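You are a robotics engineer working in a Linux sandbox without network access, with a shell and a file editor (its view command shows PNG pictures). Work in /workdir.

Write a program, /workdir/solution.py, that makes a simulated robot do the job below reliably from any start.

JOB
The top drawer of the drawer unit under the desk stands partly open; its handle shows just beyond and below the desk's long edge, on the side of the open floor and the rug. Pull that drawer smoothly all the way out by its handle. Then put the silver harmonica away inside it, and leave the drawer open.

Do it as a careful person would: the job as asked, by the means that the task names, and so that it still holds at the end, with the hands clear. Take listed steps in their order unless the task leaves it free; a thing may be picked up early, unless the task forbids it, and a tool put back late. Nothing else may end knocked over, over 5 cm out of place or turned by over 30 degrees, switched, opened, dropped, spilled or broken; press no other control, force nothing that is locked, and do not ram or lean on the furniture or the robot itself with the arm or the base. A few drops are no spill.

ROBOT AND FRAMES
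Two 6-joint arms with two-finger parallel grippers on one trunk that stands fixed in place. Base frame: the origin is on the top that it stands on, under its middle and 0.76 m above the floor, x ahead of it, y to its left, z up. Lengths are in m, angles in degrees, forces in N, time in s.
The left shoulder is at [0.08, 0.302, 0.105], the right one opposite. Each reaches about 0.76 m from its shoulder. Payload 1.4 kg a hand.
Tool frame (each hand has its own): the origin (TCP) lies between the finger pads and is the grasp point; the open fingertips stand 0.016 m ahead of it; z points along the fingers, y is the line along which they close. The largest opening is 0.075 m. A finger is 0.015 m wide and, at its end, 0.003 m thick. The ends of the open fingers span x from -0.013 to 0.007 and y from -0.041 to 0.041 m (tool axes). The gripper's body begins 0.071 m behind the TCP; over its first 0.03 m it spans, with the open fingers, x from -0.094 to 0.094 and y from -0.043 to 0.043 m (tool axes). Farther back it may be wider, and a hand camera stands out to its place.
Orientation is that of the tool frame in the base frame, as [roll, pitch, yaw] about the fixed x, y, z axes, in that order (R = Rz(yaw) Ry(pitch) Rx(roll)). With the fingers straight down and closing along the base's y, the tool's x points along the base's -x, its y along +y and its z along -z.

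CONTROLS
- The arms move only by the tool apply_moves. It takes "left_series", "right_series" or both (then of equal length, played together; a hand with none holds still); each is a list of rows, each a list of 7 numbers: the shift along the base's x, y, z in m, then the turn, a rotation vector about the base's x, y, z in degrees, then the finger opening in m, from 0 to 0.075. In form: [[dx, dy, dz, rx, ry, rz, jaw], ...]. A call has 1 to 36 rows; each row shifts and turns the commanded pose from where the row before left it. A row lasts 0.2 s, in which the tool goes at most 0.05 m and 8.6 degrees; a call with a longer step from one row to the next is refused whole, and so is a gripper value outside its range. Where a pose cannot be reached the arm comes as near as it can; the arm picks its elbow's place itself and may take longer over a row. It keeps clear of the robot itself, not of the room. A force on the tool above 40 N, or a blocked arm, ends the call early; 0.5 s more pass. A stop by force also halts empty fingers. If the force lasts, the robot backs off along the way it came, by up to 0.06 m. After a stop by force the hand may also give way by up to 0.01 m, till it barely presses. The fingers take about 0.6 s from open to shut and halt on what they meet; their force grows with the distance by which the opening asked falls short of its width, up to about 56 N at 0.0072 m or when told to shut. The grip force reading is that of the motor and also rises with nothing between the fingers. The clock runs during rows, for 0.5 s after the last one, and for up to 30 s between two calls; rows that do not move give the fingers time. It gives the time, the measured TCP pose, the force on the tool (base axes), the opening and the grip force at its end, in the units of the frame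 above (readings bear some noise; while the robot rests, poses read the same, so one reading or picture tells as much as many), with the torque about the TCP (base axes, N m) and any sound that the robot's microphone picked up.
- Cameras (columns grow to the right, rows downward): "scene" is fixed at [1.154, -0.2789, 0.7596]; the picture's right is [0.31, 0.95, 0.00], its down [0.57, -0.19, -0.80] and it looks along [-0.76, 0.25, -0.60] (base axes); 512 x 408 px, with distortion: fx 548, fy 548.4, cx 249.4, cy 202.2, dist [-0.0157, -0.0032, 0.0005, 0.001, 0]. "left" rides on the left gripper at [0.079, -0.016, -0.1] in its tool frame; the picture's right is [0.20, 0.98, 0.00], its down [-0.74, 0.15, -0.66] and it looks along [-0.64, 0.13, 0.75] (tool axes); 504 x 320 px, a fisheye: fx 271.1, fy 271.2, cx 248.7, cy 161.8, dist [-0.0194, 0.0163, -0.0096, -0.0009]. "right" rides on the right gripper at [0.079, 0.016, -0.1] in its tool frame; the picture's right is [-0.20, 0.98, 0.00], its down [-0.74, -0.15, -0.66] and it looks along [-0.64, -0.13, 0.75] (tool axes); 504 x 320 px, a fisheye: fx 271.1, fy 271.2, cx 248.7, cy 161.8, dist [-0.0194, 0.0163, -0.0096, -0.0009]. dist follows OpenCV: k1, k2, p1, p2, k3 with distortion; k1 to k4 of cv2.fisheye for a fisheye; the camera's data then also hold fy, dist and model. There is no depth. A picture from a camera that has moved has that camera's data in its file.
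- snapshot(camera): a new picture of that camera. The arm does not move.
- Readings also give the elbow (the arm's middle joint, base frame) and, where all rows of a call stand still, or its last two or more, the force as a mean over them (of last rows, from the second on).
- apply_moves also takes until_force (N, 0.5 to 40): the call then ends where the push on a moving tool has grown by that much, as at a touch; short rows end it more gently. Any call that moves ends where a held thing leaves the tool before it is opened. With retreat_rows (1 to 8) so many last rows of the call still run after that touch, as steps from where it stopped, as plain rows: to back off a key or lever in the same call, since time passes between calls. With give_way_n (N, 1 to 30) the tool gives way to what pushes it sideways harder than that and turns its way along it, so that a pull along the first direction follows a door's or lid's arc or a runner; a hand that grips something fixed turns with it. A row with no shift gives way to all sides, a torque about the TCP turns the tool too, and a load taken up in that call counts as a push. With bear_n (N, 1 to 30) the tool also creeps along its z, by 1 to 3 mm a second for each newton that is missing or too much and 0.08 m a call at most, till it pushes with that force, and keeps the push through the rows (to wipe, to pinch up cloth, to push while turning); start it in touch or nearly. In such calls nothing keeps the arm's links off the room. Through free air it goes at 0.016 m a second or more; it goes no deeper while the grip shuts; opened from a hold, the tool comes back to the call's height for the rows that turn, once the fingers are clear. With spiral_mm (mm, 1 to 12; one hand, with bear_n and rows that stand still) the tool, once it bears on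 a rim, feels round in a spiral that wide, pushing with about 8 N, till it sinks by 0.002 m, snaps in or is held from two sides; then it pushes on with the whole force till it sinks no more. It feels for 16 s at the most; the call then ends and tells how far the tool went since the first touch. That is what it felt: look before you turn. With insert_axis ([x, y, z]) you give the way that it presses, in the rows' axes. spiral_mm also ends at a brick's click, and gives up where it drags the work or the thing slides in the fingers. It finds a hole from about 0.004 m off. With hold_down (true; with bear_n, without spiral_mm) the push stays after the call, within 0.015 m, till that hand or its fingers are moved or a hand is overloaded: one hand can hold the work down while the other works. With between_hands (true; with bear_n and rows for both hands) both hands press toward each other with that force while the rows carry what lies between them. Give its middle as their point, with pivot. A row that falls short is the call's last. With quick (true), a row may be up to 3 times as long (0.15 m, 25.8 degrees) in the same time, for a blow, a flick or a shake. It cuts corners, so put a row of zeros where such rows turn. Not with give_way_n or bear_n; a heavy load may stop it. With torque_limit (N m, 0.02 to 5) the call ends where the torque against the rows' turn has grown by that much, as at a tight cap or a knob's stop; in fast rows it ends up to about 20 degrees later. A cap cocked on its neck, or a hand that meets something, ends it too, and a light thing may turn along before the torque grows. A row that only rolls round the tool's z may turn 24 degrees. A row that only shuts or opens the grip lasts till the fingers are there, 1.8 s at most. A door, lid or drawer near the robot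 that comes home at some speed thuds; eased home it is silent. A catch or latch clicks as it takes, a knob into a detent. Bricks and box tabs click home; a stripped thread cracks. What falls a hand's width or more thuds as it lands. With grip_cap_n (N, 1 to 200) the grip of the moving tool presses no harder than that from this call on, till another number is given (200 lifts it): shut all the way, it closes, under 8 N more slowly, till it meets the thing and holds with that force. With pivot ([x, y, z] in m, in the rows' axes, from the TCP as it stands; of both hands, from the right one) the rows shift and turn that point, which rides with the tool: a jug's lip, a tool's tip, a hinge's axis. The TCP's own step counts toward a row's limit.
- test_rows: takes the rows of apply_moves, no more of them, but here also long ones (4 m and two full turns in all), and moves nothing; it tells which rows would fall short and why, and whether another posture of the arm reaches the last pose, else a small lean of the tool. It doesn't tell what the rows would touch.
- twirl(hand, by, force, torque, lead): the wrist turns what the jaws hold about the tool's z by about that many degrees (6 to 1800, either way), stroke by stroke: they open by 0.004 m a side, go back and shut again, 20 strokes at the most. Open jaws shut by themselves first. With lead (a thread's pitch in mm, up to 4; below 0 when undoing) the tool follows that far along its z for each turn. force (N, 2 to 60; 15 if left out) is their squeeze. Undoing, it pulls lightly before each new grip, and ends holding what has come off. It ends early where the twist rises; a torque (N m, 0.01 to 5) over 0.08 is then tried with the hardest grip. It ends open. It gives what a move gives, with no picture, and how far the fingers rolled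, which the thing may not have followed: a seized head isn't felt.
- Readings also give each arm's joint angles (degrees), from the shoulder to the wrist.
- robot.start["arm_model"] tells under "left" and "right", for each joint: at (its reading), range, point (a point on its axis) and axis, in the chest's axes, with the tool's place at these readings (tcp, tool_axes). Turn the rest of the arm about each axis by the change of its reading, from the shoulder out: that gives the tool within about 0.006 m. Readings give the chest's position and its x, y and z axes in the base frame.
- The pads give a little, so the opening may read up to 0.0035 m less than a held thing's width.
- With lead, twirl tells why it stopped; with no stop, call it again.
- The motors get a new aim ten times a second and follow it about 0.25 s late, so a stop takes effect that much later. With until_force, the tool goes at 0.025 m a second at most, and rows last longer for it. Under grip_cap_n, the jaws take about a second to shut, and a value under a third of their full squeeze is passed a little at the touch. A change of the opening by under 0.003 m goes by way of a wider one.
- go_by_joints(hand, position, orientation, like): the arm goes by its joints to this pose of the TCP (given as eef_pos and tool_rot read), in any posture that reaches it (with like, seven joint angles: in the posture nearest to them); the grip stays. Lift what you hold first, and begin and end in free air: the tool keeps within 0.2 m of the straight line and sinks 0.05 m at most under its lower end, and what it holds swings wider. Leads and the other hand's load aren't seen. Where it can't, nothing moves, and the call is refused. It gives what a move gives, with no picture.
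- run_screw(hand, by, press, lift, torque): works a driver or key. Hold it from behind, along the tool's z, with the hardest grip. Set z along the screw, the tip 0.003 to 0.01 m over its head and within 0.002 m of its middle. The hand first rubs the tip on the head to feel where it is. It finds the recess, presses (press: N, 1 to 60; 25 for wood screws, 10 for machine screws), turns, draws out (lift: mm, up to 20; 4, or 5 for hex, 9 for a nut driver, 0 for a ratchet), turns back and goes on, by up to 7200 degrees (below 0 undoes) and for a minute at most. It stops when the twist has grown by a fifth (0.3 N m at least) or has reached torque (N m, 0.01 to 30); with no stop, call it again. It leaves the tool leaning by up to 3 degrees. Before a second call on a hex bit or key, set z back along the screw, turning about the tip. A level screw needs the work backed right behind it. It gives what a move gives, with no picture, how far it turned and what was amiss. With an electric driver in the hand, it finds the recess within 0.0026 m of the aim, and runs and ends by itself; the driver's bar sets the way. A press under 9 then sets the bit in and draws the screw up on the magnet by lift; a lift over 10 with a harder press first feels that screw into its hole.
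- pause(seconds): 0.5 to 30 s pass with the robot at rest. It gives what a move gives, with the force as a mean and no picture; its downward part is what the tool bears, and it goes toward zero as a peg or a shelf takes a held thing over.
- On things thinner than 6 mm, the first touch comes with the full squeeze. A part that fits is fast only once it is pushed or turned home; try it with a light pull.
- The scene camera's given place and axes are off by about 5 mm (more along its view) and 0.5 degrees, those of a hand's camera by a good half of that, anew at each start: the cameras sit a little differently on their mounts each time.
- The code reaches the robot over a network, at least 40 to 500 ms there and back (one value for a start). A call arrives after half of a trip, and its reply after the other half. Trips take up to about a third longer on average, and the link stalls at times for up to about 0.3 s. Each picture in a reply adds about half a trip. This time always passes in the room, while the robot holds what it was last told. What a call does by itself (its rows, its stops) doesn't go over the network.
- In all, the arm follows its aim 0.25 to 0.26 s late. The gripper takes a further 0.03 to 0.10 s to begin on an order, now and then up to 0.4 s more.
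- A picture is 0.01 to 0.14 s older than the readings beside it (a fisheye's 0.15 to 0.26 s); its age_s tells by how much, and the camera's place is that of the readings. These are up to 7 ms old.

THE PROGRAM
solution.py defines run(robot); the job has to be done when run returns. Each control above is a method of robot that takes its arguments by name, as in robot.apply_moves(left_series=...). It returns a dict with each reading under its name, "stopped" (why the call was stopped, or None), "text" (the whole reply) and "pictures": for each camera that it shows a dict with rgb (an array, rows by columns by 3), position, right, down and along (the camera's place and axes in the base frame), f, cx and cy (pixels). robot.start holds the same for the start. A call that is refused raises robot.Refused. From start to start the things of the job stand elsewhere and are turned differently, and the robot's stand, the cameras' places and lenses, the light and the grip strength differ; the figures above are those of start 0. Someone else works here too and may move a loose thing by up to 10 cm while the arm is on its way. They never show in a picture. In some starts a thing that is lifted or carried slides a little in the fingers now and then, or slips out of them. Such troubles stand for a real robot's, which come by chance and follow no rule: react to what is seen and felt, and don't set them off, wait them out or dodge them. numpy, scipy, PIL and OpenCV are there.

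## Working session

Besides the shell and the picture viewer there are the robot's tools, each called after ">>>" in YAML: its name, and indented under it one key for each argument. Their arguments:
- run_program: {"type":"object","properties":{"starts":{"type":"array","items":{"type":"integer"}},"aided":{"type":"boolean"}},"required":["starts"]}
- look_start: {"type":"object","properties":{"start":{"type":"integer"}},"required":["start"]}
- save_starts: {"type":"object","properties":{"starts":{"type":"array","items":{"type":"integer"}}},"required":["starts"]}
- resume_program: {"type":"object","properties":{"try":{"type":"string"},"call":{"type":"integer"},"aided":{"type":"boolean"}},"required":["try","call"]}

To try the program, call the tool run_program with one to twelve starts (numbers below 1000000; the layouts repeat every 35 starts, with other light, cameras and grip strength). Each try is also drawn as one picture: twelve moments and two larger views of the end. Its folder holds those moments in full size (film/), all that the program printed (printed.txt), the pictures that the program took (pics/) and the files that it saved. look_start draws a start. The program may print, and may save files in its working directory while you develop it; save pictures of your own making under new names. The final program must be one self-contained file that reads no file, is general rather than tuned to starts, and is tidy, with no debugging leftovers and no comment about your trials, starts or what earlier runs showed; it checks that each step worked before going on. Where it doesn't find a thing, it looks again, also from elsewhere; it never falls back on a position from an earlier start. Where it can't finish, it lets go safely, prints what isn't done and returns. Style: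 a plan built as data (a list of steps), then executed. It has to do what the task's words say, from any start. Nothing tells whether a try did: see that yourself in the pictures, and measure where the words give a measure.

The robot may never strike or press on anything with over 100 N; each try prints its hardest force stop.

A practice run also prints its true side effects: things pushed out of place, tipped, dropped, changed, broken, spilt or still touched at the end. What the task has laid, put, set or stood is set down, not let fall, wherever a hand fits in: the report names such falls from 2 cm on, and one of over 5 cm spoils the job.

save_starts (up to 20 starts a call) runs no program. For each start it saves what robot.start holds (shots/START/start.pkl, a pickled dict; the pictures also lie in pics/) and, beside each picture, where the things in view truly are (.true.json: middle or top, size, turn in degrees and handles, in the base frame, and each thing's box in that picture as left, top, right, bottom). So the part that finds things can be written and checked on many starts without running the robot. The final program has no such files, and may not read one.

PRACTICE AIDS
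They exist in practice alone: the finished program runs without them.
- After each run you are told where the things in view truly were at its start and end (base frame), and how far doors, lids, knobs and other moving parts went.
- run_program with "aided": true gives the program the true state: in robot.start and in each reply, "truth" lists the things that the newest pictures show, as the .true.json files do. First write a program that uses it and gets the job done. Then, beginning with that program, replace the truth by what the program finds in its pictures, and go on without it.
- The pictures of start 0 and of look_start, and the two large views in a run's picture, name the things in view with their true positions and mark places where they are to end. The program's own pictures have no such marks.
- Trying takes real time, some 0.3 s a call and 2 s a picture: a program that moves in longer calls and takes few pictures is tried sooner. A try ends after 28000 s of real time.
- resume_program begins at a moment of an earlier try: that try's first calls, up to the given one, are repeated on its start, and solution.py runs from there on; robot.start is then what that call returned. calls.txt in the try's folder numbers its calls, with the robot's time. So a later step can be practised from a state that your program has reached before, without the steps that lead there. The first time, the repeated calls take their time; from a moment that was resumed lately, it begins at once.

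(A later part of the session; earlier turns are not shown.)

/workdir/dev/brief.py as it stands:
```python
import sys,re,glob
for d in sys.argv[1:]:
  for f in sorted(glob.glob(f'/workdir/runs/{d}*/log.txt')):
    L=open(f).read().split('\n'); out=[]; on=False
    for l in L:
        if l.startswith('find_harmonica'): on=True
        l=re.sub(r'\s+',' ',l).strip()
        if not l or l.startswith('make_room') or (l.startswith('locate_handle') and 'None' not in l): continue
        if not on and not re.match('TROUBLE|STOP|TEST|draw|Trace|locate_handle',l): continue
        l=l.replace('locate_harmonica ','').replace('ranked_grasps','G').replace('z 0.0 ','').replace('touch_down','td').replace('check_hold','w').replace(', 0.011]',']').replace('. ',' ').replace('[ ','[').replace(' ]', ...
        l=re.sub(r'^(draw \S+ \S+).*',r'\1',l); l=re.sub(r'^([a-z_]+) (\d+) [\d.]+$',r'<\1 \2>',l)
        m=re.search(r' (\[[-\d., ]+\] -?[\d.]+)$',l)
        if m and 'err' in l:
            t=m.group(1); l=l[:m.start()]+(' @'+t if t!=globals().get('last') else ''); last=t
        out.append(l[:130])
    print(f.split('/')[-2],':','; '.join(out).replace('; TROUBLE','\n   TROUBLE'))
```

>>> run_program:
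  starts: [1,10,18,2,3,4]
  aided: true

```text
start 1: the program ran to its end; ended at 124 s after 61 calls; force stops 0; side effects: none; picture: runs/023_start1/film.png
truly, at the start (base frame, m): top pedestal drawer middle [0.137, 0.22, -0.257], slid to 0.21 (shut 0.0, open 0.455); harmonica middle [0.106, 0.051, 0.011], turned -178.0 degrees; top pedestal drawer inside top [0.077, 0.22, -0.27], turned 90.0 degrees; forward arrow key middle [0.485, -0.614, 0.009], slid to -0.0 (shut 0.0, open 0.002); down arrow key middle [0.503, -0.613, 0.009], slid to -0.0 (shut 0.0, open 0.002); back arrow key middle [0.521, -0.611, 0.009], slid to -0.0 (shut 0.0, open 0.002); menu key middle [0.54, -0.61, 0.009], slid to -0.0 (shut 0.0, open 0.002); computer mouse middle [0.353, -0.643, 0.023], turned -172.0 degrees; second shift key middle [0.493, -0.632, 0.01], slid to -0.0 (shut 0.0, open 0.002); second alt key middle [0.56, -0.608, 0.009], slid to -0.0 (shut 0.0, open 0.002); up arrow key middle [0.518, -0.63, 0.01], slid to -0.0 (shut 0.0, open 0.002); slash key middle [0.537, -0.628, 0.01], slid to -0.0 (shut 0.0, open 0.002); mouse button middle [0.365, -0.666, 0.034], slid to -0.0 (shut 0.0, open 0.001); full stop key middle [0.555, -0.627, 0.01], slid to -0.0 (shut 0.0, open 0.002); enter key middle [0.499, -0.65, 0.012], slid to -0.0 (shut 0.0, open 0.002); comma key middle [0.573, -0.626, 0.01], slid to -0.0 (shut 0.0, open 0.002)
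truly, at the end (base frame, m): top pedestal drawer middle [0.382, 0.22, -0.257], slid to 0.455 (shut 0.0, open 0.455); harmonica middle [0.314, 0.321, -0.259], turned 164.0 degrees; top pedestal drawer inside top [0.322, 0.22, -0.27], turned 90.0 degrees; forward arrow key middle [0.485, -0.614, 0.009], slid to -0.0 (shut 0.0, open 0.002); down arrow key middle [0.503, -0.613, 0.009], slid to -0.0 (shut 0.0, open 0.002); back arrow key middle [0.521, -0.611, 0.009], slid to -0.0 (shut 0.0, open 0.002); menu key middle [0.54, -0.61, 0.009], slid to -0.0 (shut 0.0, open 0.002); computer mouse middle [0.353, -0.643, 0.023], turned -172.0 degrees; second shift key middle [0.493, -0.632, 0.01], slid to -0.0 (shut 0.0, open 0.002); second alt key middle [0.56, -0.608, 0.009], slid to -0.0 (shut 0.0, open 0.002); up arrow key middle [0.518, -0.63, 0.01], slid to -0.0 (shut 0.0, open 0.002); slash key middle [0.537, -0.628, 0.01], slid to -0.0 (shut 0.0, open 0.002); mouse button middle [0.365, -0.666, 0.034], slid to -0.0 (shut 0.0, open 0.001); full stop key middle [0.555, -0.627, 0.01], slid to -0.0 (shut 0.0, open 0.002); enter key middle [0.499, -0.65, 0.012], slid to -0.0 (shut 0.0, open 0.002); comma key middle [0.573, -0.626, 0.01], slid to -0.0 (shut 0.0, open 0.002)
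truly, parts that move: top pedestal drawer slides from 0 (shut) to 455 (open) mm: 210 at the start, 210 to 455 on the way, 455 at the end; forward arrow key slides from 0 (shut) to 2 (open) mm: -0 at the start, -0 to -0 on the way, -0 at the end; down arrow key slides from 0 (shut) to 2 (open) mm: -0 at the start, -0 to -0 on the way, -0 at the end; back arrow key slides from 0 (shut) to 2 (open) mm: -0 at the start, -0 to -0 on the way, -0 at the end; menu key slides from 0 (shut) to 2 (open) mm: -0 at the start, -0 to -0 on the way, -0 at the end; second shift key slides from 0 (shut) to 2 (open) mm: -0 at the start, -0 to -0 on the way, -0 at the end; second alt key slides from 0 (shut) to 2 (open) mm: -0 at the start, -0 to -0 on the way, -0 at the end; up arrow key slides from 0 (shut) to 2 (open) mm: -0 at the start, -0 to -0 on the way, -0 at the end
Done: the drawer is all the way out and the harmonica lies in it.

start 10: the program ran to its end; ended at 191 s after 80 calls; force stops 0; side effects: none; picture: runs/023_start10/film.png
truly, at the start (base frame, m): top pedestal drawer middle [0.087, 0.12, -0.257], slid to 0.21 (shut 0.0, open 0.455); harmonica middle [0.03, 0.187, 0.011], turned -91.0 degrees; top pedestal drawer inside top [0.027, 0.12, -0.27], turned 90.0 degrees; forward arrow key middle [0.435, -0.714, 0.009], slid to -0.0 (shut 0.0, open 0.002); down arrow key middle [0.453, -0.713, 0.009], slid to -0.0 (shut 0.0, open 0.002); back arrow key middle [0.471, -0.711, 0.009], slid to -0.0 (shut 0.0, open 0.002); menu key middle [0.49, -0.71, 0.009], slid to -0.0 (shut 0.0, open 0.002); second alt key middle [0.51, -0.708, 0.009], slid to -0.0 (shut 0.0, open 0.002)
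truly, at the end (base frame, m): top pedestal drawer middle [0.332, 0.12, -0.257], slid to 0.455 (shut 0.0, open 0.455); harmonica middle [0.388, 0.133, -0.259], turned 30.0 degrees; top pedestal drawer inside top [0.272, 0.12, -0.27], turned 90.0 degrees; forward arrow key middle [0.435, -0.714, 0.009], slid to -0.0 (shut 0.0, open 0.002); down arrow key middle [0.453, -0.713, 0.009], slid to -0.0 (shut 0.0, open 0.002); back arrow key middle [0.471, -0.711, 0.009], slid to -0.0 (shut 0.0, open 0.002); menu key middle [0.49, -0.71, 0.009], slid to -0.0 (shut 0.0, open 0.002); second alt key middle [0.51, -0.708, 0.009], slid to -0.0 (shut 0.0, open 0.002)
truly, parts that move: top pedestal drawer slides from 0 (shut) to 455 (open) mm: 210 at the start, 210 to 455 on the way, 455 at the end; forward arrow key slides from 0 (shut) to 2 (open) mm: -0 at the start, -0 to -0 on the way, -0 at the end; down arrow key slides from 0 (shut) to 2 (open) mm: -0 at the start, -0 to -0 on the way, -0 at the end; back arrow key slides from 0 (shut) to 2 (open) mm: -0 at the start, -0 to -0 on the way, -0 at the end; menu key slides from 0 (shut) to 2 (open) mm: -0 at the start, -0 to -0 on the way, -0 at the end; second alt key slides from 0 (shut) to 2 (open) mm: -0 at the start, -0 to -0 on the way, -0 at the end; drive gain knob turns from 0 (shut) to 270 (open) degrees: 135 at the start, 135 to 135 on the way, 135 at the end; drive tone knob turns from 0 (shut) to 270 (open) degrees: 135 at the start, 135 to 135 on the way, 135 at the end
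Could not pick the harmonica up: it is not where it was seen before.
Done: the drawer is all the way out and the harmonica lies in it.

start 18: the program ran to its end; ended at 146 s after 64 calls; force stops 0; side effects: none; picture: runs/023_start18/film.png
truly, at the start (base frame, m): top pedestal drawer middle [0.087, 0.12, -0.257], slid to 0.21 (shut 0.0, open 0.455); harmonica middle [0.028, 0.178, 0.011], turned -136.0 degrees; top pedestal drawer inside top [0.027, 0.12, -0.27], turned 90.0 degrees; forward arrow key middle [0.435, -0.714, 0.009], slid to -0.0 (shut 0.0, open 0.002); down arrow key middle [0.453, -0.713, 0.009], slid to -0.0 (shut 0.0, open 0.002); back arrow key middle [0.471, -0.711, 0.009], slid to -0.0 (shut 0.0, open 0.002); menu key middle [0.49, -0.71, 0.009], slid to -0.0 (shut 0.0, open 0.002); second alt key middle [0.51, -0.708, 0.009], slid to -0.0 (shut 0.0, open 0.002)
truly, at the end (base frame, m): top pedestal drawer middle [0.332, 0.12, -0.257], slid to 0.455 (shut 0.0, open 0.455); harmonica middle [0.247, 0.215, -0.259], turned -15.0 degrees; top pedestal drawer inside top [0.272, 0.12, -0.27], turned 90.0 degrees; echo pedal footswitch middle [-0.144, 0.335, 0.046], slid to -0.0 (shut 0.0, open 0.002); forward arrow key middle [0.435, -0.714, 0.009], slid to -0.0 (shut 0.0, open 0.002); down arrow key middle [0.453, -0.713, 0.009], slid to -0.0 (shut 0.0, open 0.002); back arrow key middle [0.471, -0.711, 0.009], slid to -0.0 (shut 0.0, open 0.002); menu key middle [0.49, -0.71, 0.009], slid to -0.0 (shut 0.0, open 0.002); second alt key middle [0.51, -0.708, 0.009], slid to -0.0 (shut 0.0, open 0.002)
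truly, parts that move: top pedestal drawer slides from 0 (shut) to 455 (open) mm: 210 at the start, 210 to 455 on the way, 455 at the end; forward arrow key slides from 0 (shut) to 2 (open) mm: -0 at the start, -0 to -0 on the way, -0 at the end; down arrow key slides from 0 (shut) to 2 (open) mm: -0 at the start, -0 to -0 on the way, -0 at the end; back arrow key slides from 0 (shut) to 2 (open) mm: -0 at the start, -0 to -0 on the way, -0 at the end; menu key slides from 0 (shut) to 2 (open) mm: -0 at the start, -0 to -0 on the way, -0 at the end; second alt key slides from 0 (shut) to 2 (open) mm: -0 at the start, -0 to -0 on the way, -0 at the end; drive gain knob turns from 0 (shut) to 270 (open) degrees: 135 at the start, 135 to 135 on the way, 135 at the end; drive tone knob turns from 0 (shut) to 270 (open) degrees: 135 at the start, 135 to 135 on the way, 135 at the end
Done: the drawer is all the way out and the harmonica lies in it.

start 2: the program ran to its end; ended at 112 s after 61 calls; force stops 0; side effects: none; picture: runs/023_start2/film.png
truly, at the start (base frame, m): top pedestal drawer middle [0.087, 0.12, -0.257], slid to 0.21 (shut 0.0, open 0.455); harmonica middle [0.044, 0.133, 0.011], turned -65.0 degrees; top pedestal drawer inside top [0.027, 0.12, -0.27], turned 90.0 degrees; forward arrow key middle [0.435, -0.714, 0.009], slid to -0.0 (shut 0.0, open 0.002); down arrow key middle [0.453, -0.713, 0.009], slid to -0.0 (shut 0.0, open 0.002); back arrow key middle [0.471, -0.711, 0.009], slid to -0.0 (shut 0.0, open 0.002); menu key middle [0.49, -0.71, 0.009], slid to -0.0 (shut 0.0, open 0.002); second alt key middle [0.51, -0.708, 0.009], slid to -0.0 (shut 0.0, open 0.002)
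truly, at the end (base frame, m): top pedestal drawer middle [0.332, 0.12, -0.257], slid to 0.455 (shut 0.0, open 0.455); harmonica middle [0.318, 0.202, -0.259], turned -42.0 degrees; top pedestal drawer inside top [0.272, 0.12, -0.27], turned 90.0 degrees; forward arrow key middle [0.435, -0.714, 0.009], slid to -0.0 (shut 0.0, open 0.002); down arrow key middle [0.453, -0.713, 0.009], slid to -0.0 (shut 0.0, open 0.002); back arrow key middle [0.471, -0.711, 0.009], slid to -0.0 (shut 0.0, open 0.002); menu key middle [0.49, -0.71, 0.009], slid to -0.0 (shut 0.0, open 0.002); second alt key middle [0.51, -0.708, 0.009], slid to -0.0 (shut 0.0, open 0.002)
truly, parts that move: top pedestal drawer slides from 0 (shut) to 455 (open) mm: 210 at the start, 210 to 455 on the way, 455 at the end; forward arrow key slides from 0 (shut) to 2 (open) mm: -0 at the start, -0 to -0 on the way, -0 at the end; down arrow key slides from 0 (shut) to 2 (open) mm: -0 at the start, -0 to -0 on the way, -0 at the end; back arrow key slides from 0 (shut) to 2 (open) mm: -0 at the start, -0 to -0 on the way, -0 at the end; menu key slides from 0 (shut) to 2 (open) mm: -0 at the start, -0 to -0 on the way, -0 at the end; second alt key slides from 0 (shut) to 2 (open) mm: -0 at the start, -0 to -0 on the way, -0 at the end; drive gain knob turns from 0 (shut) to 270 (open) degrees: 135 at the start, 135 to 135 on the way, 135 at the end; drive tone knob turns from 0 (shut) to 270 (open) degrees: 135 at the start, 135 to 135 on the way, 135 at the end
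Done: the drawer is all the way out and the harmonica lies in it.

start 3: the program ran to its end; ended at 144 s after 67 calls; force stops 0; side effects: none; picture: runs/023_start3/film.png
truly, at the start (base frame, m): top pedestal drawer middle [0.087, 0.22, -0.257], slid to 0.21 (shut 0.0, open 0.455); harmonica middle [-0.011, 0.113, 0.011], turned 129.0 degrees; top pedestal drawer inside top [0.027, 0.22, -0.27], turned 90.0 degrees; memory stick middle [0.178, 0.307, -0.266], turned 145.0 degrees; sticky notes middle [0.192, 0.12, -0.265], turned 96.0 degrees
truly, at the end (base frame, m): top pedestal drawer middle [0.332, 0.22, -0.257], slid to 0.455 (shut 0.0, open 0.455); harmonica middle [0.269, 0.313, -0.259], turned -80.0 degrees; top pedestal drawer inside top [0.272, 0.22, -0.27], turned 90.0 degrees; second alt key middle [0.51, -0.609, 0.009], slid to -0.0 (shut 0.0, open 0.002); space key middle [0.569, -0.604, 0.009], slid to -0.0 (shut 0.0, open 0.002); comma key middle [0.523, -0.626, 0.01], slid to -0.0 (shut 0.0, open 0.002); letter m key middle [0.541, -0.624, 0.01], slid to -0.0 (shut 0.0, open 0.002); letter n key middle [0.559, -0.623, 0.01], slid to -0.0 (shut 0.0, open 0.002); alt key middle [0.629, -0.599, 0.009], slid to -0.0 (shut 0.0, open 0.002); echo pedal footswitch middle [-0.144, 0.435, 0.046], slid to -0.0 (shut 0.0, open 0.002); sys key middle [0.649, -0.598, 0.009], slid to -0.0 (shut 0.0, open 0.002); letter c key middle [0.614, -0.619, 0.01], slid to -0.0 (shut 0.0, open 0.002); computer mouse middle [0.303, -0.643, 0.023], turned -172.0 degrees; letter x key middle [0.632, -0.617, 0.01], slid to -0.0 (shut 0.0, open 0.002); fn key middle [0.667, -0.596, 0.009], slid to -0.0 (shut 0.0, open 0.002); letter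 z key middle [0.651, -0.616, 0.01], slid to -0.0 (shut 0.0, open 0.002)
truly, parts that move: top pedestal drawer slides from 0 (shut) to 455 (open) mm: 210 at the start, 210 to 455 on the way, 455 at the end; back arrow key slides from 0 (shut) to 2 (open) mm: -0 at the start, -0 to -0 on the way, -0 at the end; down arrow key slides from 0 (shut) to 2 (open) mm: -0 at the start, -0 to -0 on the way, -0 at the end; menu key slides from 0 (shut) to 2 (open) mm: -0 at the start, -0 to -0 on the way, -0 at the end; forward arrow key slides from 0 (shut) to 2 (open) mm: -0 at the start, -0 to -0 on the way, -0 at the end; second alt key slides from 0 (shut) to 2 (open) mm: -0 at the start, -0 to -0 on the way, -0 at the end; space key slides from 0 (shut) to 2 (open) mm: -0 at the start, -0 to -0 on the way, -0 at the end; up arrow key slides from 0 (shut) to 2 (open) mm: -0 at the start, -0 to -0 on the way, -0 at the end
Done: the drawer is all the way out and the harmonica lies in it.

start 4: the program ran to its end; ended at 133 s after 65 calls; force stops 0; side effects: none; picture: runs/023_start4/film.png
truly, at the start (base frame, m): top pedestal drawer middle [0.087, 0.22, -0.257], slid to 0.21 (shut 0.0, open 0.455); harmonica middle [0.02, 0.113, 0.011], turned -59.0 degrees; top pedestal drawer inside top [0.027, 0.22, -0.27], turned 90.0 degrees; forward arrow key middle [0.435, -0.614, 0.009], slid to -0.0 (shut 0.0, open 0.002); down arrow key middle [0.453, -0.613, 0.009], slid to -0.0 (shut 0.0, open 0.002); back arrow key middle [0.471, -0.611, 0.009], slid to -0.0 (shut 0.0, open 0.002); menu key middle [0.49, -0.61, 0.009], slid to -0.0 (shut 0.0, open 0.002); second alt key middle [0.51, -0.608, 0.009], slid to -0.0 (shut 0.0, open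 0.002); second shift key middle [0.443, -0.632, 0.01], slid to -0.0 (shut 0.0, open 0.002); up arrow key middle [0.468, -0.63, 0.01], slid to -0.0 (shut 0.0, open 0.002); slash key middle [0.487, -0.628, 0.01], slid to -0.0 (shut 0.0, open 0.002); full stop key middle [0.505, -0.627, 0.01], slid to -0.0 (shut 0.0, open 0.002); comma key middle [0.523, -0.626, 0.01], slid to -0.0 (shut 0.0, open 0.002); space key middle [0.57, -0.604, 0.009], slid to -0.0 (shut 0.0, open 0.002); enter key middle [0.449, -0.65, 0.012], slid to -0.0 (shut 0.0, open 0.002); computer mouse middle [0.303, -0.643, 0.023], turned -172.0 degrees
truly, at the end (base frame, m): top pedestal drawer middle [0.332, 0.22, -0.257], slid to 0.455 (shut 0.0, open 0.455); harmonica middle [0.338, 0.297, -0.259], turned 29.0 degrees; top pedestal drawer inside top [0.272, 0.22, -0.27], turned 90.0 degrees; forward arrow key middle [0.435, -0.614, 0.009], slid to -0.0 (shut 0.0, open 0.002); down arrow key middle [0.453, -0.613, 0.009], slid to -0.0 (shut 0.0, open 0.002); back arrow key middle [0.471, -0.611, 0.009], slid to -0.0 (shut 0.0, open 0.002); menu key middle [0.49, -0.61, 0.009], slid to -0.0 (shut 0.0, open 0.002); second alt key middle [0.51, -0.608, 0.009], slid to -0.0 (shut 0.0, open 0.002); second shift key middle [0.443, -0.632, 0.01], slid to -0.0 (shut 0.0, open 0.002); up arrow key middle [0.468, -0.63, 0.01], slid to -0.0 (shut 0.0, open 0.002); slash key middle [0.487, -0.628, 0.01], slid to -0.0 (shut 0.0, open 0.002); full stop key middle [0.505, -0.627, 0.01], slid to -0.0 (shut 0.0, open 0.002); comma key middle [0.523, -0.626, 0.01], slid to -0.0 (shut 0.0, open 0.002); space key middle [0.57, -0.604, 0.009], slid to -0.0 (shut 0.0, open 0.002); enter key middle [0.449, -0.65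, 0.012], slid to -0.0 (shut 0.0, open 0.002); computer mouse middle [0.303, -0.643, 0.023], turned -172.0 degrees
truly, parts that move: top pedestal drawer slides from 0 (shut) to 455 (open) mm: 210 at the start, 210 to 455 on the way, 455 at the end; forward arrow key slides from 0 (shut) to 2 (open) mm: -0 at the start, -0 to -0 on the way, -0 at the end; down arrow key slides from 0 (shut) to 2 (open) mm: -0 at the start, -0 to -0 on the way, -0 at the end; back arrow key slides from 0 (shut) to 2 (open) mm: -0 at the start, -0 to -0 on the way, -0 at the end; menu key slides from 0 (shut) to 2 (open) mm: -0 at the start, -0 to -0 on the way, -0 at the end; second alt key slides from 0 (shut) to 2 (open) mm: -0 at the start, -0 to -0 on the way, -0 at the end; second shift key slides from 0 (shut) to 2 (open) mm: -0 at the start, -0 to -0 on the way, -0 at the end; up arrow key slides from 0 (shut) to 2 (open) mm: -0 at the start, -0 to -0 on the way, -0 at the end
Done: the drawer is all the way out and the harmonica lies in it.
```

```bash
cd /workdir; python3 dev/brief.py 023
```

```text
023_start1 : draw 185 False; draw 71 True; draw -2 True; <find_harmonica 36>; scene 39 err [4 0] -1 sc 2.56 @[0.106, 0.051] -178.0; <hover 39>; G [0 0 22 0 0 -9 0.015] gap [33]; fish 44 err [-2 -6] 1 sc 2.94; <pick 45>; fish 47 err [-4 -6] 2 sc 2.88; td [-2 0 -4]; w 0.0273; <carry 52>; best_spot [-315 90 -26] 345.0; w 0.0273; <set_down 55>; td [-3 1 -3]; w 0.0273; <check 58>; scene 61 z -0.27 err [6 8] 0 sc 2.63 @[0.314, 0.321, -0.259] 164.0; END 123.7
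023_start10 : draw 226 False; draw 36 True; draw -2 True; <find_harmonica 36>; scene 39 err [6 0] 0 sc 2.36 @[0.03, 0.187] -91.0; <hover 39>; G [180 16 11 -7 -0.02 5.5 0.015] gap [10]; fish 44 err [2 9] 0 sc 2.66; TEST left hand would fall short: ro (row 1: the arm would meet the robot's body; short by 0.019 m and 0.0 degrees; no clear postur; G [180 16 11 -7 -0.03 5.5 0.015] gap [13]; fish 49 err [2 9] 0 sc 2.57; <pick 50>; fish 52 err [5 34] -2 sc 1.68 @[-0.002, 0.118] -92.0
   TROUBLE it is not where it was seen before; <find_harmonica 55>; scene 58 err [8 -3] 1 sc 2.21; scene 58 err [9 -3] 2 sc 2.38; scene 58 z -0.27 err [327 -50] 11 sc 1.2; <hover 58>; G [180 8 -22 7 0.01 -11 0.015] gap [26]; fish 63 err [9 1] 1 sc 2.62; <pick 64>; fish 66 err [12 4] 0 sc 2.53; td [-1 -2 0]; w 0.0275; <carry 71>; best_spot [-180 15 -26] 210.0; w 0.0275; <set_down 74>; td [0 0 -1]; w 0.0274; <check 77>; scene 80 z -0.27 err [-3 -1] 1 sc 2.81 @[0.388, 0.133, -0.259] 30.0; END 190.2
023_start18 : draw 227 False; draw 30 True; draw -3 True; <find_harmonica 36>; scene 39 err [4 0] -1 sc 2.48 @[0.028, 0.178] -136.0; <hover 39>; G [180 -16 22 0 -0.02 11 0.015] gap [25]; fish 45 err [3 7] 1 sc 2.45; <pick 46>; fish 48 err [-2 3] 0 sc 2.43; td [-1 0 -2]; w 0.0273; <carry 53>; best_spot [-315 90 -26] 165.0; w 0.0273; <set_down 58>; td [-13 5 -1]; w 0.0273; <check 61>; scene 64 z -0.27 err [0 2] -1 sc 2.57 @[0.247, 0.215, -0.259] -15.0; END 145.5
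023_start2 : draw 221 False; draw 31 True; draw -1 True; <find_harmonica 36>; scene 39 err [5 -1] 5 sc 2.56 @[0.044, 0.133] -65.0; <hover 39>; G [180 8 0 0 0.01 0 0.015] gap [23]; fish 44 err [5 -11] 0 sc 2.96; <pick 45>; fish 47 err [3 -13] -2 sc 3.12; td [0 -1 -1]; w 0.0277; <carry 52>; best_spot [-255 75 -26] 135.0; w 0.0277; <set_down 55>; td [-2 2 1]; w 0.0277; <check 58>; scene 61 z -0.27 err [11 -10] -1 sc 2.97 @[0.318, 0.202, -0.259] -42.0; END 111.3
023_start3 : draw 235 False; draw 12 True; draw -2 True; <find_harmonica 37>; scene 40 err [-2 -3] 5 sc 2.3 @[-0.011, 0.113] 129.0; <hover 40>; G [0 0 0 0 0 0 0.015] gap [25]; fish 46 err [10 21] 4 sc 3.0; G [0 0 0 0 0 0 0.015] gap [19]; fish 50 err [14 20] 6 sc 3.2; <pick 51>; fish 53 err [13 20] 7 sc 3.19; td [-1 -1 -4]; w 0.0278; <carry 58>; best_spot [-315 90 -26] 285.0; w 0.0277; <set_down 61>; td [0 3 -4]; w 0.0276; <check 64>; scene 67 z -0.27 err [5 -1] 3 sc 2.94 @[0.269, 0.313, -0.259] -80.0; END 143.6
023_start4 : draw 227 True; draw 30 True; draw -2 True; <find_harmonica 35>; scene 38 err [1 0] 0 sc 2.43 @[0.02, 0.113] -59.0; <hover 38>; G [180 0 -33 0 0 3.5 0.015] gap [21]; fish 43 err [-14 -31] 3 sc 2.9 @[0.084, 0.117] -60.0; G [180 0 -33 0 0 3.5 0.015] gap [16]; fish 47 err [-4 -39] 1 sc 3.07; <pick 48>; fish 50 err [-7 -32] 2 sc 3.16; td [0 1 13]; w 0.0276; <carry 56>; best_spot [-240 75 -26] 210.0; w 0.0276; <set_down 59>; td [3 -1 7]; w 0.0276; <check 62>; scene 65 z -0.27 err [10 7] -1 sc 2.86 @[0.338, 0.297, -0.259] 29.0; END 132.1
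```

View /workdir/runs/023_start1/film.png

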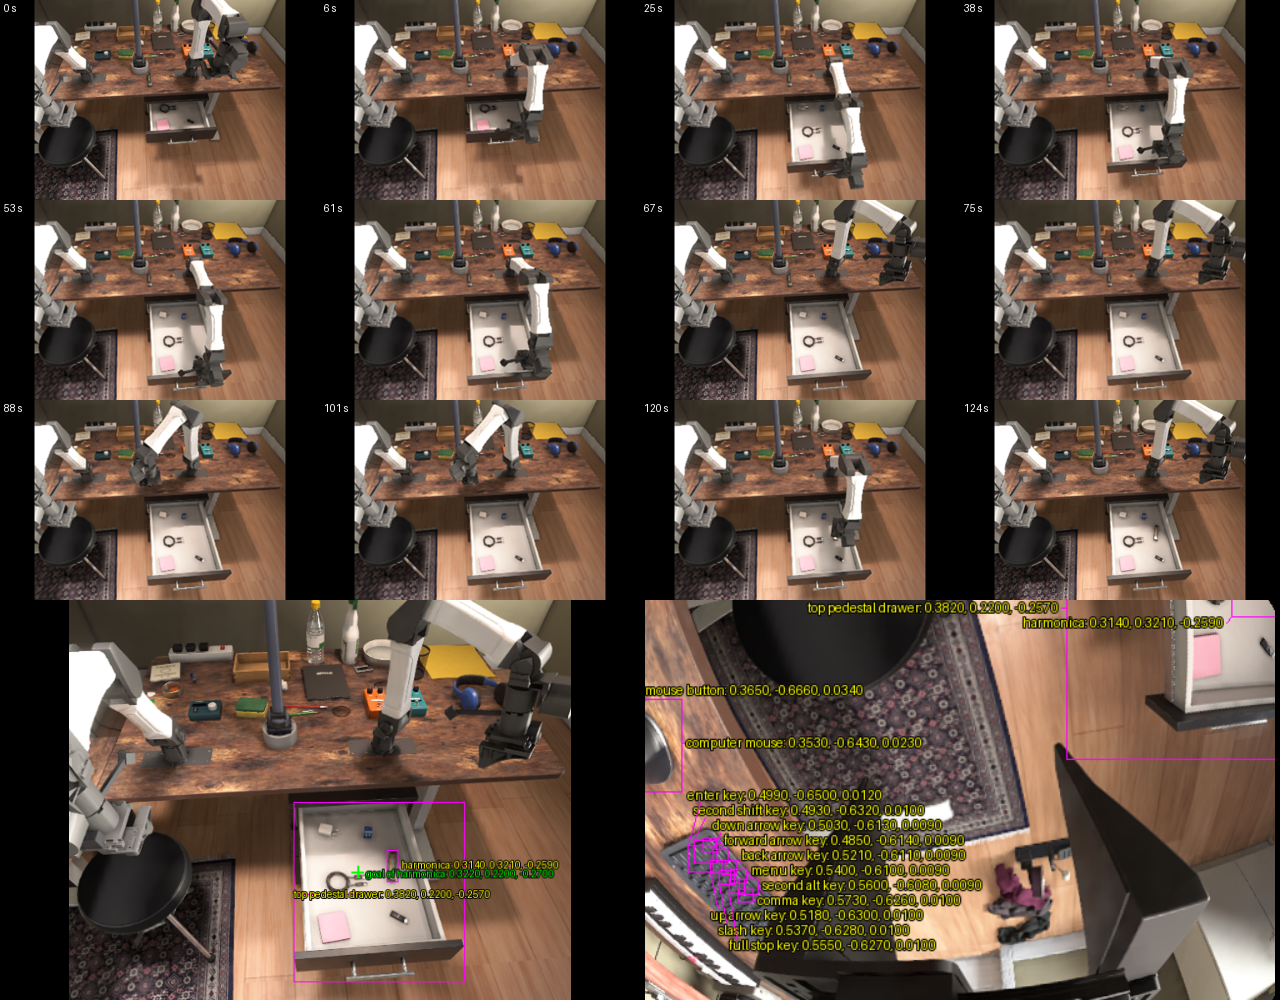

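>>> run_program:
  starts: [44,46,47,48,49,51]
  aided: true

```text
start 44: the program ran to its end; ended at 304 s after 141 calls; force stops 0; side effects: none; picture: runs/024_start44/film.png
truly, at the start (base frame, m): top pedestal drawer middle [0.137, 0.12, -0.257], slid to 0.21 (shut 0.0, open 0.455); harmonica middle [0.11, 0.131, 0.011], turned 122.0 degrees; top pedestal drawer inside top [0.077, 0.12, -0.27], turned 90.0 degrees; forward arrow key middle [0.485, -0.714, 0.009], slid to -0.0 (shut 0.0, open 0.002); down arrow key middle [0.503, -0.713, 0.009], slid to -0.0 (shut 0.0, open 0.002); back arrow key middle [0.521, -0.711, 0.009], slid to -0.0 (shut 0.0, open 0.002)
truly, at the end (base frame, m): top pedestal drawer middle [0.382, 0.12, -0.257], slid to 0.455 (shut 0.0, open 0.455); harmonica middle [0.307, 0.212, -0.259], turned 165.0 degrees; top pedestal drawer inside top [0.322, 0.12, -0.27], turned 90.0 degrees; wireless headphones middle [-0.165, 0.57, 0.037], turned 100.0 degrees; echo pedal middle [-0.13, 0.335, 0.018], turned 90.0 degrees; forward arrow key middle [0.485, -0.714, 0.009], slid to -0.0 (shut 0.0, open 0.002); down arrow key middle [0.503, -0.713, 0.009], slid to -0.0 (shut 0.0, open 0.002); echo mix knob middle [-0.166, 0.352, 0.043], turned to 135.0 degrees (shut 0.0, open 270.0); back arrow key middle [0.521, -0.711, 0.009], slid to -0.0 (shut 0.0, open 0.002)
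truly, parts that move: top pedestal drawer slides from 0 (shut) to 455 (open) mm: 210 at the start, 209.9 to 455 on the way, 455 at the end; forward arrow key slides from 0 (shut) to 2 (open) mm: -0 at the start, -0 to -0 on the way, -0 at the end; down arrow key slides from 0 (shut) to 2 (open) mm: -0 at the start, -0 to -0 on the way, -0 at the end; back arrow key slides from 0 (shut) to 2 (open) mm: -0 at the start, -0 to -0 on the way, -0 at the end; echo mix knob turns from 0 (shut) to 270 (open) degrees: 135 at the start, 135 to 135 on the way, 135 at the end; drive gain knob turns from 0 (shut) to 270 (open) degrees: 135 at the start, 135 to 135 on the way, 135 at the end; drive tone knob turns from 0 (shut) to 270 (open) degrees: 135 at the start, 135 to 135 on the way, 135 at the end; echo time knob turns from 0 (shut) to 270 (open) degrees: 135 at the start, 135 to 135 on the way, 135 at the end
Could not reach over the harmonica: it is not where it was seen before.
Could not reach over the harmonica: it does not stay in one place.
Could not reach over the harmonica: it does not stay in one place.
Done: the drawer is all the way out and the harmonica lies in it.

start 46: the program ran to its end; ended at 131 s after 65 calls; force stops 0; side effects: none; picture: runs/024_start46/film.png
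truly, at the start (base frame, m): top pedestal drawer middle [0.087, 0.22, -0.257], slid to 0.21 (shut 0.0, open 0.455); harmonica middle [0.085, 0.157, 0.011], turned -35.0 degrees; top pedestal drawer inside top [0.027, 0.22, -0.27], turned 90.0 degrees; forward arrow key middle [0.435, -0.614, 0.009], slid to -0.0 (shut 0.0, open 0.002); down arrow key middle [0.453, -0.613, 0.009], slid to -0.0 (shut 0.0, open 0.002); back arrow key middle [0.471, -0.611, 0.009], slid to -0.0 (shut 0.0, open 0.002); menu key middle [0.49, -0.61, 0.009], slid to -0.0 (shut 0.0, open 0.002); second alt key middle [0.51, -0.608, 0.009], slid to -0.0 (shut 0.0, open 0.002); second shift key middle [0.443, -0.632, 0.01], slid to -0.0 (shut 0.0, open 0.002); up arrow key middle [0.468, -0.63, 0.01], slid to -0.0 (shut 0.0, open 0.002); slash key middle [0.487, -0.628, 0.01], slid to -0.0 (shut 0.0, open 0.002); full stop key middle [0.505, -0.627, 0.01], slid to -0.0 (shut 0.0, open 0.002); comma key middle [0.523, -0.626, 0.01], slid to -0.0 (shut 0.0, open 0.002); space key middle [0.57, -0.604, 0.009], slid to -0.0 (shut 0.0, open 0.002); computer mouse middle [0.303, -0.643, 0.023], turned -172.0 degrees; enter key middle [0.449, -0.65, 0.012], slid to -0.0 (shut 0.0, open 0.002)
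truly, at the end (base frame, m): top pedestal drawer middle [0.332, 0.22, -0.257], slid to 0.455 (shut 0.0, open 0.455); harmonica middle [0.289, 0.304, -0.259], turned -14.0 degrees; top pedestal drawer inside top [0.272, 0.22, -0.27], turned 90.0 degrees; forward arrow key middle [0.435, -0.614, 0.009], slid to -0.0 (shut 0.0, open 0.002); down arrow key middle [0.453, -0.613, 0.009], slid to -0.0 (shut 0.0, open 0.002); back arrow key middle [0.471, -0.611, 0.009], slid to -0.0 (shut 0.0, open 0.002); menu key middle [0.49, -0.61, 0.009], slid to -0.0 (shut 0.0, open 0.002); second alt key middle [0.51, -0.608, 0.009], slid to -0.0 (shut 0.0, open 0.002); second shift key middle [0.443, -0.632, 0.01], slid to -0.0 (shut 0.0, open 0.002); up arrow key middle [0.468, -0.63, 0.01], slid to -0.0 (shut 0.0, open 0.002); slash key middle [0.487, -0.628, 0.01], slid to -0.0 (shut 0.0, open 0.002); full stop key middle [0.505, -0.627, 0.01], slid to -0.0 (shut 0.0, open 0.002); comma key middle [0.523, -0.626, 0.01], slid to -0.0 (shut 0.0, open 0.002); space key middle [0.57, -0.604, 0.009], slid to -0.0 (shut 0.0, open 0.002); computer mouse middle [0.303, -0.643, 0.023], turned -172.0 degrees; enter key middle [0.449, -0.65, 0.012], slid to -0.0 (shut 0.0, open 0.002)
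truly, parts that move: top pedestal drawer slides from 0 (shut) to 455 (open) mm: 210 at the start, 210 to 455 on the way, 455 at the end; forward arrow key slides from 0 (shut) to 2 (open) mm: -0 at the start, -0 to -0 on the way, -0 at the end; down arrow key slides from 0 (shut) to 2 (open) mm: -0 at the start, -0 to -0 on the way, -0 at the end; back arrow key slides from 0 (shut) to 2 (open) mm: -0 at the start, -0 to -0 on the way, -0 at the end; menu key slides from 0 (shut) to 2 (open) mm: -0 at the start, -0 to -0 on the way, -0 at the end; second alt key slides from 0 (shut) to 2 (open) mm: -0 at the start, -0 to -0 on the way, -0 at the end; second shift key slides from 0 (shut) to 2 (open) mm: -0 at the start, -0 to -0 on the way, -0 at the end; up arrow key slides from 0 (shut) to 2 (open) mm: -0 at the start, -0 to -0 on the way, -0 at the end
Done: the drawer is all the way out and the harmonica lies in it.

start 47: the program ran to its end; ended at 194 s after 93 calls; force stops 0; side effects: none; picture: runs/024_start47/film.png
truly, at the start (base frame, m): top pedestal drawer middle [0.137, 0.17, -0.257], slid to 0.21 (shut 0.0, open 0.455); harmonica middle [-0.017, 0.171, 0.011], turned 3.0 degrees; top pedestal drawer inside top [0.077, 0.17, -0.27], turned 90.0 degrees; sticky notes middle [0.242, 0.07, -0.265], turned 96.0 degrees; pen middle [-0.11, 0.0, 0.005], turned -84.0 degrees; drive pedal footswitch middle [-0.094, 0.265, 0.046], slid to -0.0 (shut 0.0, open 0.002); memory stick middle [0.228, 0.257, -0.266], turned 145.0 degrees; coiled cable middle [0.109, 0.117, -0.263], turned 92.0 degrees; echo pedal middle [-0.13, 0.385, 0.018], turned 90.0 degrees; pencil middle [-0.15, 0.02, 0.004], turned -96.0 degrees; drive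 pedal middle [-0.13, 0.265, 0.018], turned 90.0 degrees; sponge middle [-0.14, -0.14, 0.016]
truly, at the end (base frame, m): top pedestal drawer middle [0.382, 0.17, -0.257], slid to 0.455 (shut 0.0, open 0.455); harmonica middle [0.341, 0.278, -0.259], turned 146.0 degrees; top pedestal drawer inside top [0.322, 0.17, -0.27], turned 90.0 degrees; echo pedal footswitch middle [-0.094, 0.385, 0.046], slid to -0.0 (shut 0.0, open 0.002); echo pedal middle [-0.13, 0.385, 0.018], turned 90.0 degrees; wireless headphones middle [-0.165, 0.62, 0.037], turned 100.0 degrees; drive pedal footswitch middle [-0.094, 0.265, 0.046], slid to -0.0 (shut 0.0, open 0.002); echo mix knob middle [-0.166, 0.402, 0.043], turned to 135.0 degrees (shut 0.0, open 270.0); echo time knob middle [-0.166, 0.368, 0.043], turned to 135.0 degrees (shut 0.0, open 270.0); computer mouse middle [0.353, -0.693, 0.023], turned -172.0 degrees
truly, parts that move: top pedestal drawer slides from 0 (shut) to 455 (open) mm: 210 at the start, 210 to 455 on the way, 455 at the end; drive pedal footswitch slides from 0 (shut) to 2 (open) mm: -0 at the start, -0 to -0 on the way, -0 at the end; forward arrow key slides from 0 (shut) to 2 (open) mm: -0 at the start, -0 to -0 on the way, -0 at the end; down arrow key slides from 0 (shut) to 2 (open) mm: -0 at the start, -0 to -0 on the way, -0 at the end; back arrow key slides from 0 (shut) to 2 (open) mm: -0 at the start, -0 to -0 on the way, -0 at the end; menu key slides from 0 (shut) to 2 (open) mm: -0 at the start, -0 to -0 on the way, -0 at the end; second alt key slides from 0 (shut) to 2 (open) mm: -0 at the start, -0 to -0 on the way, -0 at the end; second shift key slides from 0 (shut) to 2 (open) mm: -0 at the start, -0 to -0 on the way, -0 at the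 end
Could not pick the harmonica up: it slipped out of the fingers.
Done: the drawer is all the way out and the harmonica lies in it.

start 48: the program ran to its end; ended at 141 s after 76 calls; force stops 0; side effects: none; picture: runs/024_start48/film.png
truly, at the start (base frame, m): top pedestal drawer middle [0.087, 0.12, -0.257], slid to 0.21 (shut 0.0, open 0.455); harmonica middle [0.114, 0.165, 0.011], turned 26.0 degrees; top pedestal drawer inside top [0.027, 0.12, -0.27], turned 90.0 degrees; forward arrow key middle [0.435, -0.714, 0.009], slid to -0.0 (shut 0.0, open 0.002); down arrow key middle [0.453, -0.713, 0.009], slid to -0.0 (shut 0.0, open 0.002); back arrow key middle [0.471, -0.711, 0.009], slid to -0.0 (shut 0.0, open 0.002); menu key middle [0.49, -0.71, 0.009], slid to -0.0 (shut 0.0, open 0.002); second alt key middle [0.51, -0.708, 0.009], slid to -0.0 (shut 0.0, open 0.002)
truly, at the end (base frame, m): top pedestal drawer middle [0.332, 0.12, -0.257], slid to 0.455 (shut 0.0, open 0.455); harmonica middle [0.388, 0.116, -0.259], turned 78.0 degrees; top pedestal drawer inside top [0.272, 0.12, -0.27], turned 90.0 degrees; forward arrow key middle [0.435, -0.714, 0.009], slid to -0.0 (shut 0.0, open 0.002); down arrow key middle [0.453, -0.713, 0.009], slid to -0.0 (shut 0.0, open 0.002); back arrow key middle [0.471, -0.711, 0.009], slid to -0.0 (shut 0.0, open 0.002); menu key middle [0.49, -0.71, 0.009], slid to -0.0 (shut 0.0, open 0.002); second alt key middle [0.51, -0.708, 0.009], slid to -0.0 (shut 0.0, open 0.002); wireless headphones middle [-0.215, 0.57, 0.037], turned 100.0 degrees
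truly, parts that move: top pedestal drawer slides from 0 (shut) to 455 (open) mm: 210 at the start, 209.8 to 455 on the way, 455 at the end; forward arrow key slides from 0 (shut) to 2 (open) mm: -0 at the start, -0 to -0 on the way, -0 at the end; down arrow key slides from 0 (shut) to 2 (open) mm: -0 at the start, -0 to -0 on the way, -0 at the end; back arrow key slides from 0 (shut) to 2 (open) mm: -0 at the start, -0 to -0 on the way, -0 at the end; menu key slides from 0 (shut) to 2 (open) mm: -0 at the start, -0 to -0 on the way, -0 at the end; second alt key slides from 0 (shut) to 2 (open) mm: -0 at the start, -0 to -0 on the way, -0 at the end; drive gain knob turns from 0 (shut) to 270 (open) degrees: 135 at the start, 135 to 135 on the way, 135 at the end; drive tone knob turns from 0 (shut) to 270 (open) degrees: 135 at the start, 135 to 135 on the way, 135 at the end
Could not reach over the harmonica: it is not where it was seen before.
Done: the drawer is all the way out and the harmonica lies in it.

start 49: the program ran to its end; ended at 128 s after 64 calls; force stops 0; side effects: none; picture: runs/024_start49/film.png
truly, at the start (base frame, m): top pedestal drawer middle [0.087, 0.22, -0.257], slid to 0.21 (shut 0.0, open 0.455); harmonica middle [0.098, 0.16, 0.011], turned 16.0 degrees; top pedestal drawer inside top [0.027, 0.22, -0.27], turned 90.0 degrees; forward arrow key middle [0.435, -0.614, 0.009], slid to -0.0 (shut 0.0, open 0.002); down arrow key middle [0.453, -0.613, 0.009], slid to -0.0 (shut 0.0, open 0.002); back arrow key middle [0.471, -0.611, 0.009], slid to -0.0 (shut 0.0, open 0.002); menu key middle [0.49, -0.61, 0.009], slid to -0.0 (shut 0.0, open 0.002); second alt key middle [0.51, -0.608, 0.009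], slid to -0.0 (shut 0.0, open 0.002); second shift key middle [0.443, -0.632, 0.01], slid to -0.0 (shut 0.0, open 0.002); up arrow key middle [0.468, -0.63, 0.01], slid to -0.0 (shut 0.0, open 0.002); slash key middle [0.487, -0.628, 0.01], slid to -0.0 (shut 0.0, open 0.002); full stop key middle [0.505, -0.627, 0.01], slid to -0.0 (shut 0.0, open 0.002); comma key middle [0.523, -0.626, 0.01], slid to -0.0 (shut 0.0, open 0.002); space key middle [0.57, -0.604, 0.009], slid to -0.0 (shut 0.0, open 0.002); computer mouse middle [0.303, -0.643, 0.023], turned -172.0 degrees; enter key middle [0.449, -0.65, 0.012], slid to -0.0 (shut 0.0, open 0.002)
truly, at the end (base frame, m): top pedestal drawer middle [0.332, 0.22, -0.257], slid to 0.455 (shut 0.0, open 0.455); harmonica middle [0.261, 0.326, -0.259], turned -19.0 degrees; top pedestal drawer inside top [0.272, 0.22, -0.27], turned 90.0 degrees; forward arrow key middle [0.435, -0.614, 0.009], slid to -0.0 (shut 0.0, open 0.002); down arrow key middle [0.453, -0.613, 0.009], slid to -0.0 (shut 0.0, open 0.002); back arrow key middle [0.471, -0.611, 0.009], slid to -0.0 (shut 0.0, open 0.002); menu key middle [0.49, -0.61, 0.009], slid to -0.0 (shut 0.0, open 0.002); second alt key middle [0.51, -0.608, 0.009], slid to -0.0 (shut 0.0, open 0.002); second shift key middle [0.443, -0.632, 0.01], slid to -0.0 (shut 0.0, open 0.002); up arrow key middle [0.468, -0.63, 0.01], slid to -0.0 (shut 0.0, open 0.002); slash key middle [0.487, -0.628, 0.01], slid to -0.0 (shut 0.0, open 0.002); full stop key middle [0.505, -0.627, 0.01], slid to -0.0 (shut 0.0, open 0.002); comma key middle [0.523, -0.626, 0.01], slid to -0.0 (shut 0.0, open 0.002); space key middle [0.57, -0.604, 0.009], slid to -0.0 (shut 0.0, open 0.002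); computer mouse middle [0.303, -0.643, 0.023], turned -172.0 degrees; enter key middle [0.449, -0.65, 0.012], slid to -0.0 (shut 0.0, open 0.002)
truly, parts that move: top pedestal drawer slides from 0 (shut) to 455 (open) mm: 210 at the start, 210 to 455 on the way, 455 at the end; forward arrow key slides from 0 (shut) to 2 (open) mm: -0 at the start, -0 to -0 on the way, -0 at the end; down arrow key slides from 0 (shut) to 2 (open) mm: -0 at the start, -0 to -0 on the way, -0 at the end; back arrow key slides from 0 (shut) to 2 (open) mm: -0 at the start, -0 to -0 on the way, -0 at the end; menu key slides from 0 (shut) to 2 (open) mm: -0 at the start, -0 to -0 on the way, -0 at the end; second alt key slides from 0 (shut) to 2 (open) mm: -0 at the start, -0 to -0 on the way, -0 at the end; second shift key slides from 0 (shut) to 2 (open) mm: -0 at the start, -0 to -0 on the way, -0 at the end; up arrow key slides from 0 (shut) to 2 (open) mm: -0 at the start, -0 to -0 on the way, -0 at the end
Done: the drawer is all the way out and the harmonica lies in it.

start 51: the program ran to its end; ended at 110 s after 61 calls; force stops 0; side effects: none; picture: runs/024_start51/film.png
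truly, at the start (base frame, m): top pedestal drawer middle [0.087, 0.12, -0.257], slid to 0.21 (shut 0.0, open 0.455); harmonica middle [0.072, 0.117, 0.011], turned -56.0 degrees; top pedestal drawer inside top [0.027, 0.12, -0.27], turned 90.0 degrees; forward arrow key middle [0.435, -0.714, 0.009], slid to -0.0 (shut 0.0, open 0.002); down arrow key middle [0.453, -0.713, 0.009], slid to -0.0 (shut 0.0, open 0.002); back arrow key middle [0.471, -0.711, 0.009], slid to -0.0 (shut 0.0, open 0.002); menu key middle [0.49, -0.71, 0.009], slid to -0.0 (shut 0.0, open 0.002); second alt key middle [0.51, -0.708, 0.009], slid to -0.0 (shut 0.0, open 0.002)
truly, at the end (base frame, m): top pedestal drawer middle [0.332, 0.12, -0.257], slid to 0.455 (shut 0.0, open 0.455); harmonica middle [0.312, 0.215, -0.259], turned -46.0 degrees; top pedestal drawer inside top [0.272, 0.12, -0.27], turned 90.0 degrees; forward arrow key middle [0.435, -0.714, 0.009], slid to -0.0 (shut 0.0, open 0.002); down arrow key middle [0.453, -0.713, 0.009], slid to -0.0 (shut 0.0, open 0.002); back arrow key middle [0.471, -0.711, 0.009], slid to -0.0 (shut 0.0, open 0.002); menu key middle [0.49, -0.71, 0.009], slid to -0.0 (shut 0.0, open 0.002); second alt key middle [0.51, -0.708, 0.009], slid to -0.0 (shut 0.0, open 0.002)
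truly, parts that move: top pedestal drawer slides from 0 (shut) to 455 (open) mm: 210 at the start, 210 to 455 on the way, 455 at the end; forward arrow key slides from 0 (shut) to 2 (open) mm: -0 at the start, -0 to -0 on the way, -0 at the end; down arrow key slides from 0 (shut) to 2 (open) mm: -0 at the start, -0 to -0 on the way, -0 at the end; back arrow key slides from 0 (shut) to 2 (open) mm: -0 at the start, -0 to -0 on the way, -0 at the end; menu key slides from 0 (shut) to 2 (open) mm: -0 at the start, -0 to -0 on the way, -0 at the end; second alt key slides from 0 (shut) to 2 (open) mm: -0 at the start, -0 to -0 on the way, -0 at the end; drive gain knob turns from 0 (shut) to 270 (open) degrees: 135 at the start, 135 to 135 on the way, 135 at the end; drive tone knob turns from 0 (shut) to 270 (open) degrees: 135 at the start, 135 to 135 on the way, 135 at the end
Done: the drawer is all the way out and the harmonica lies in it.
```

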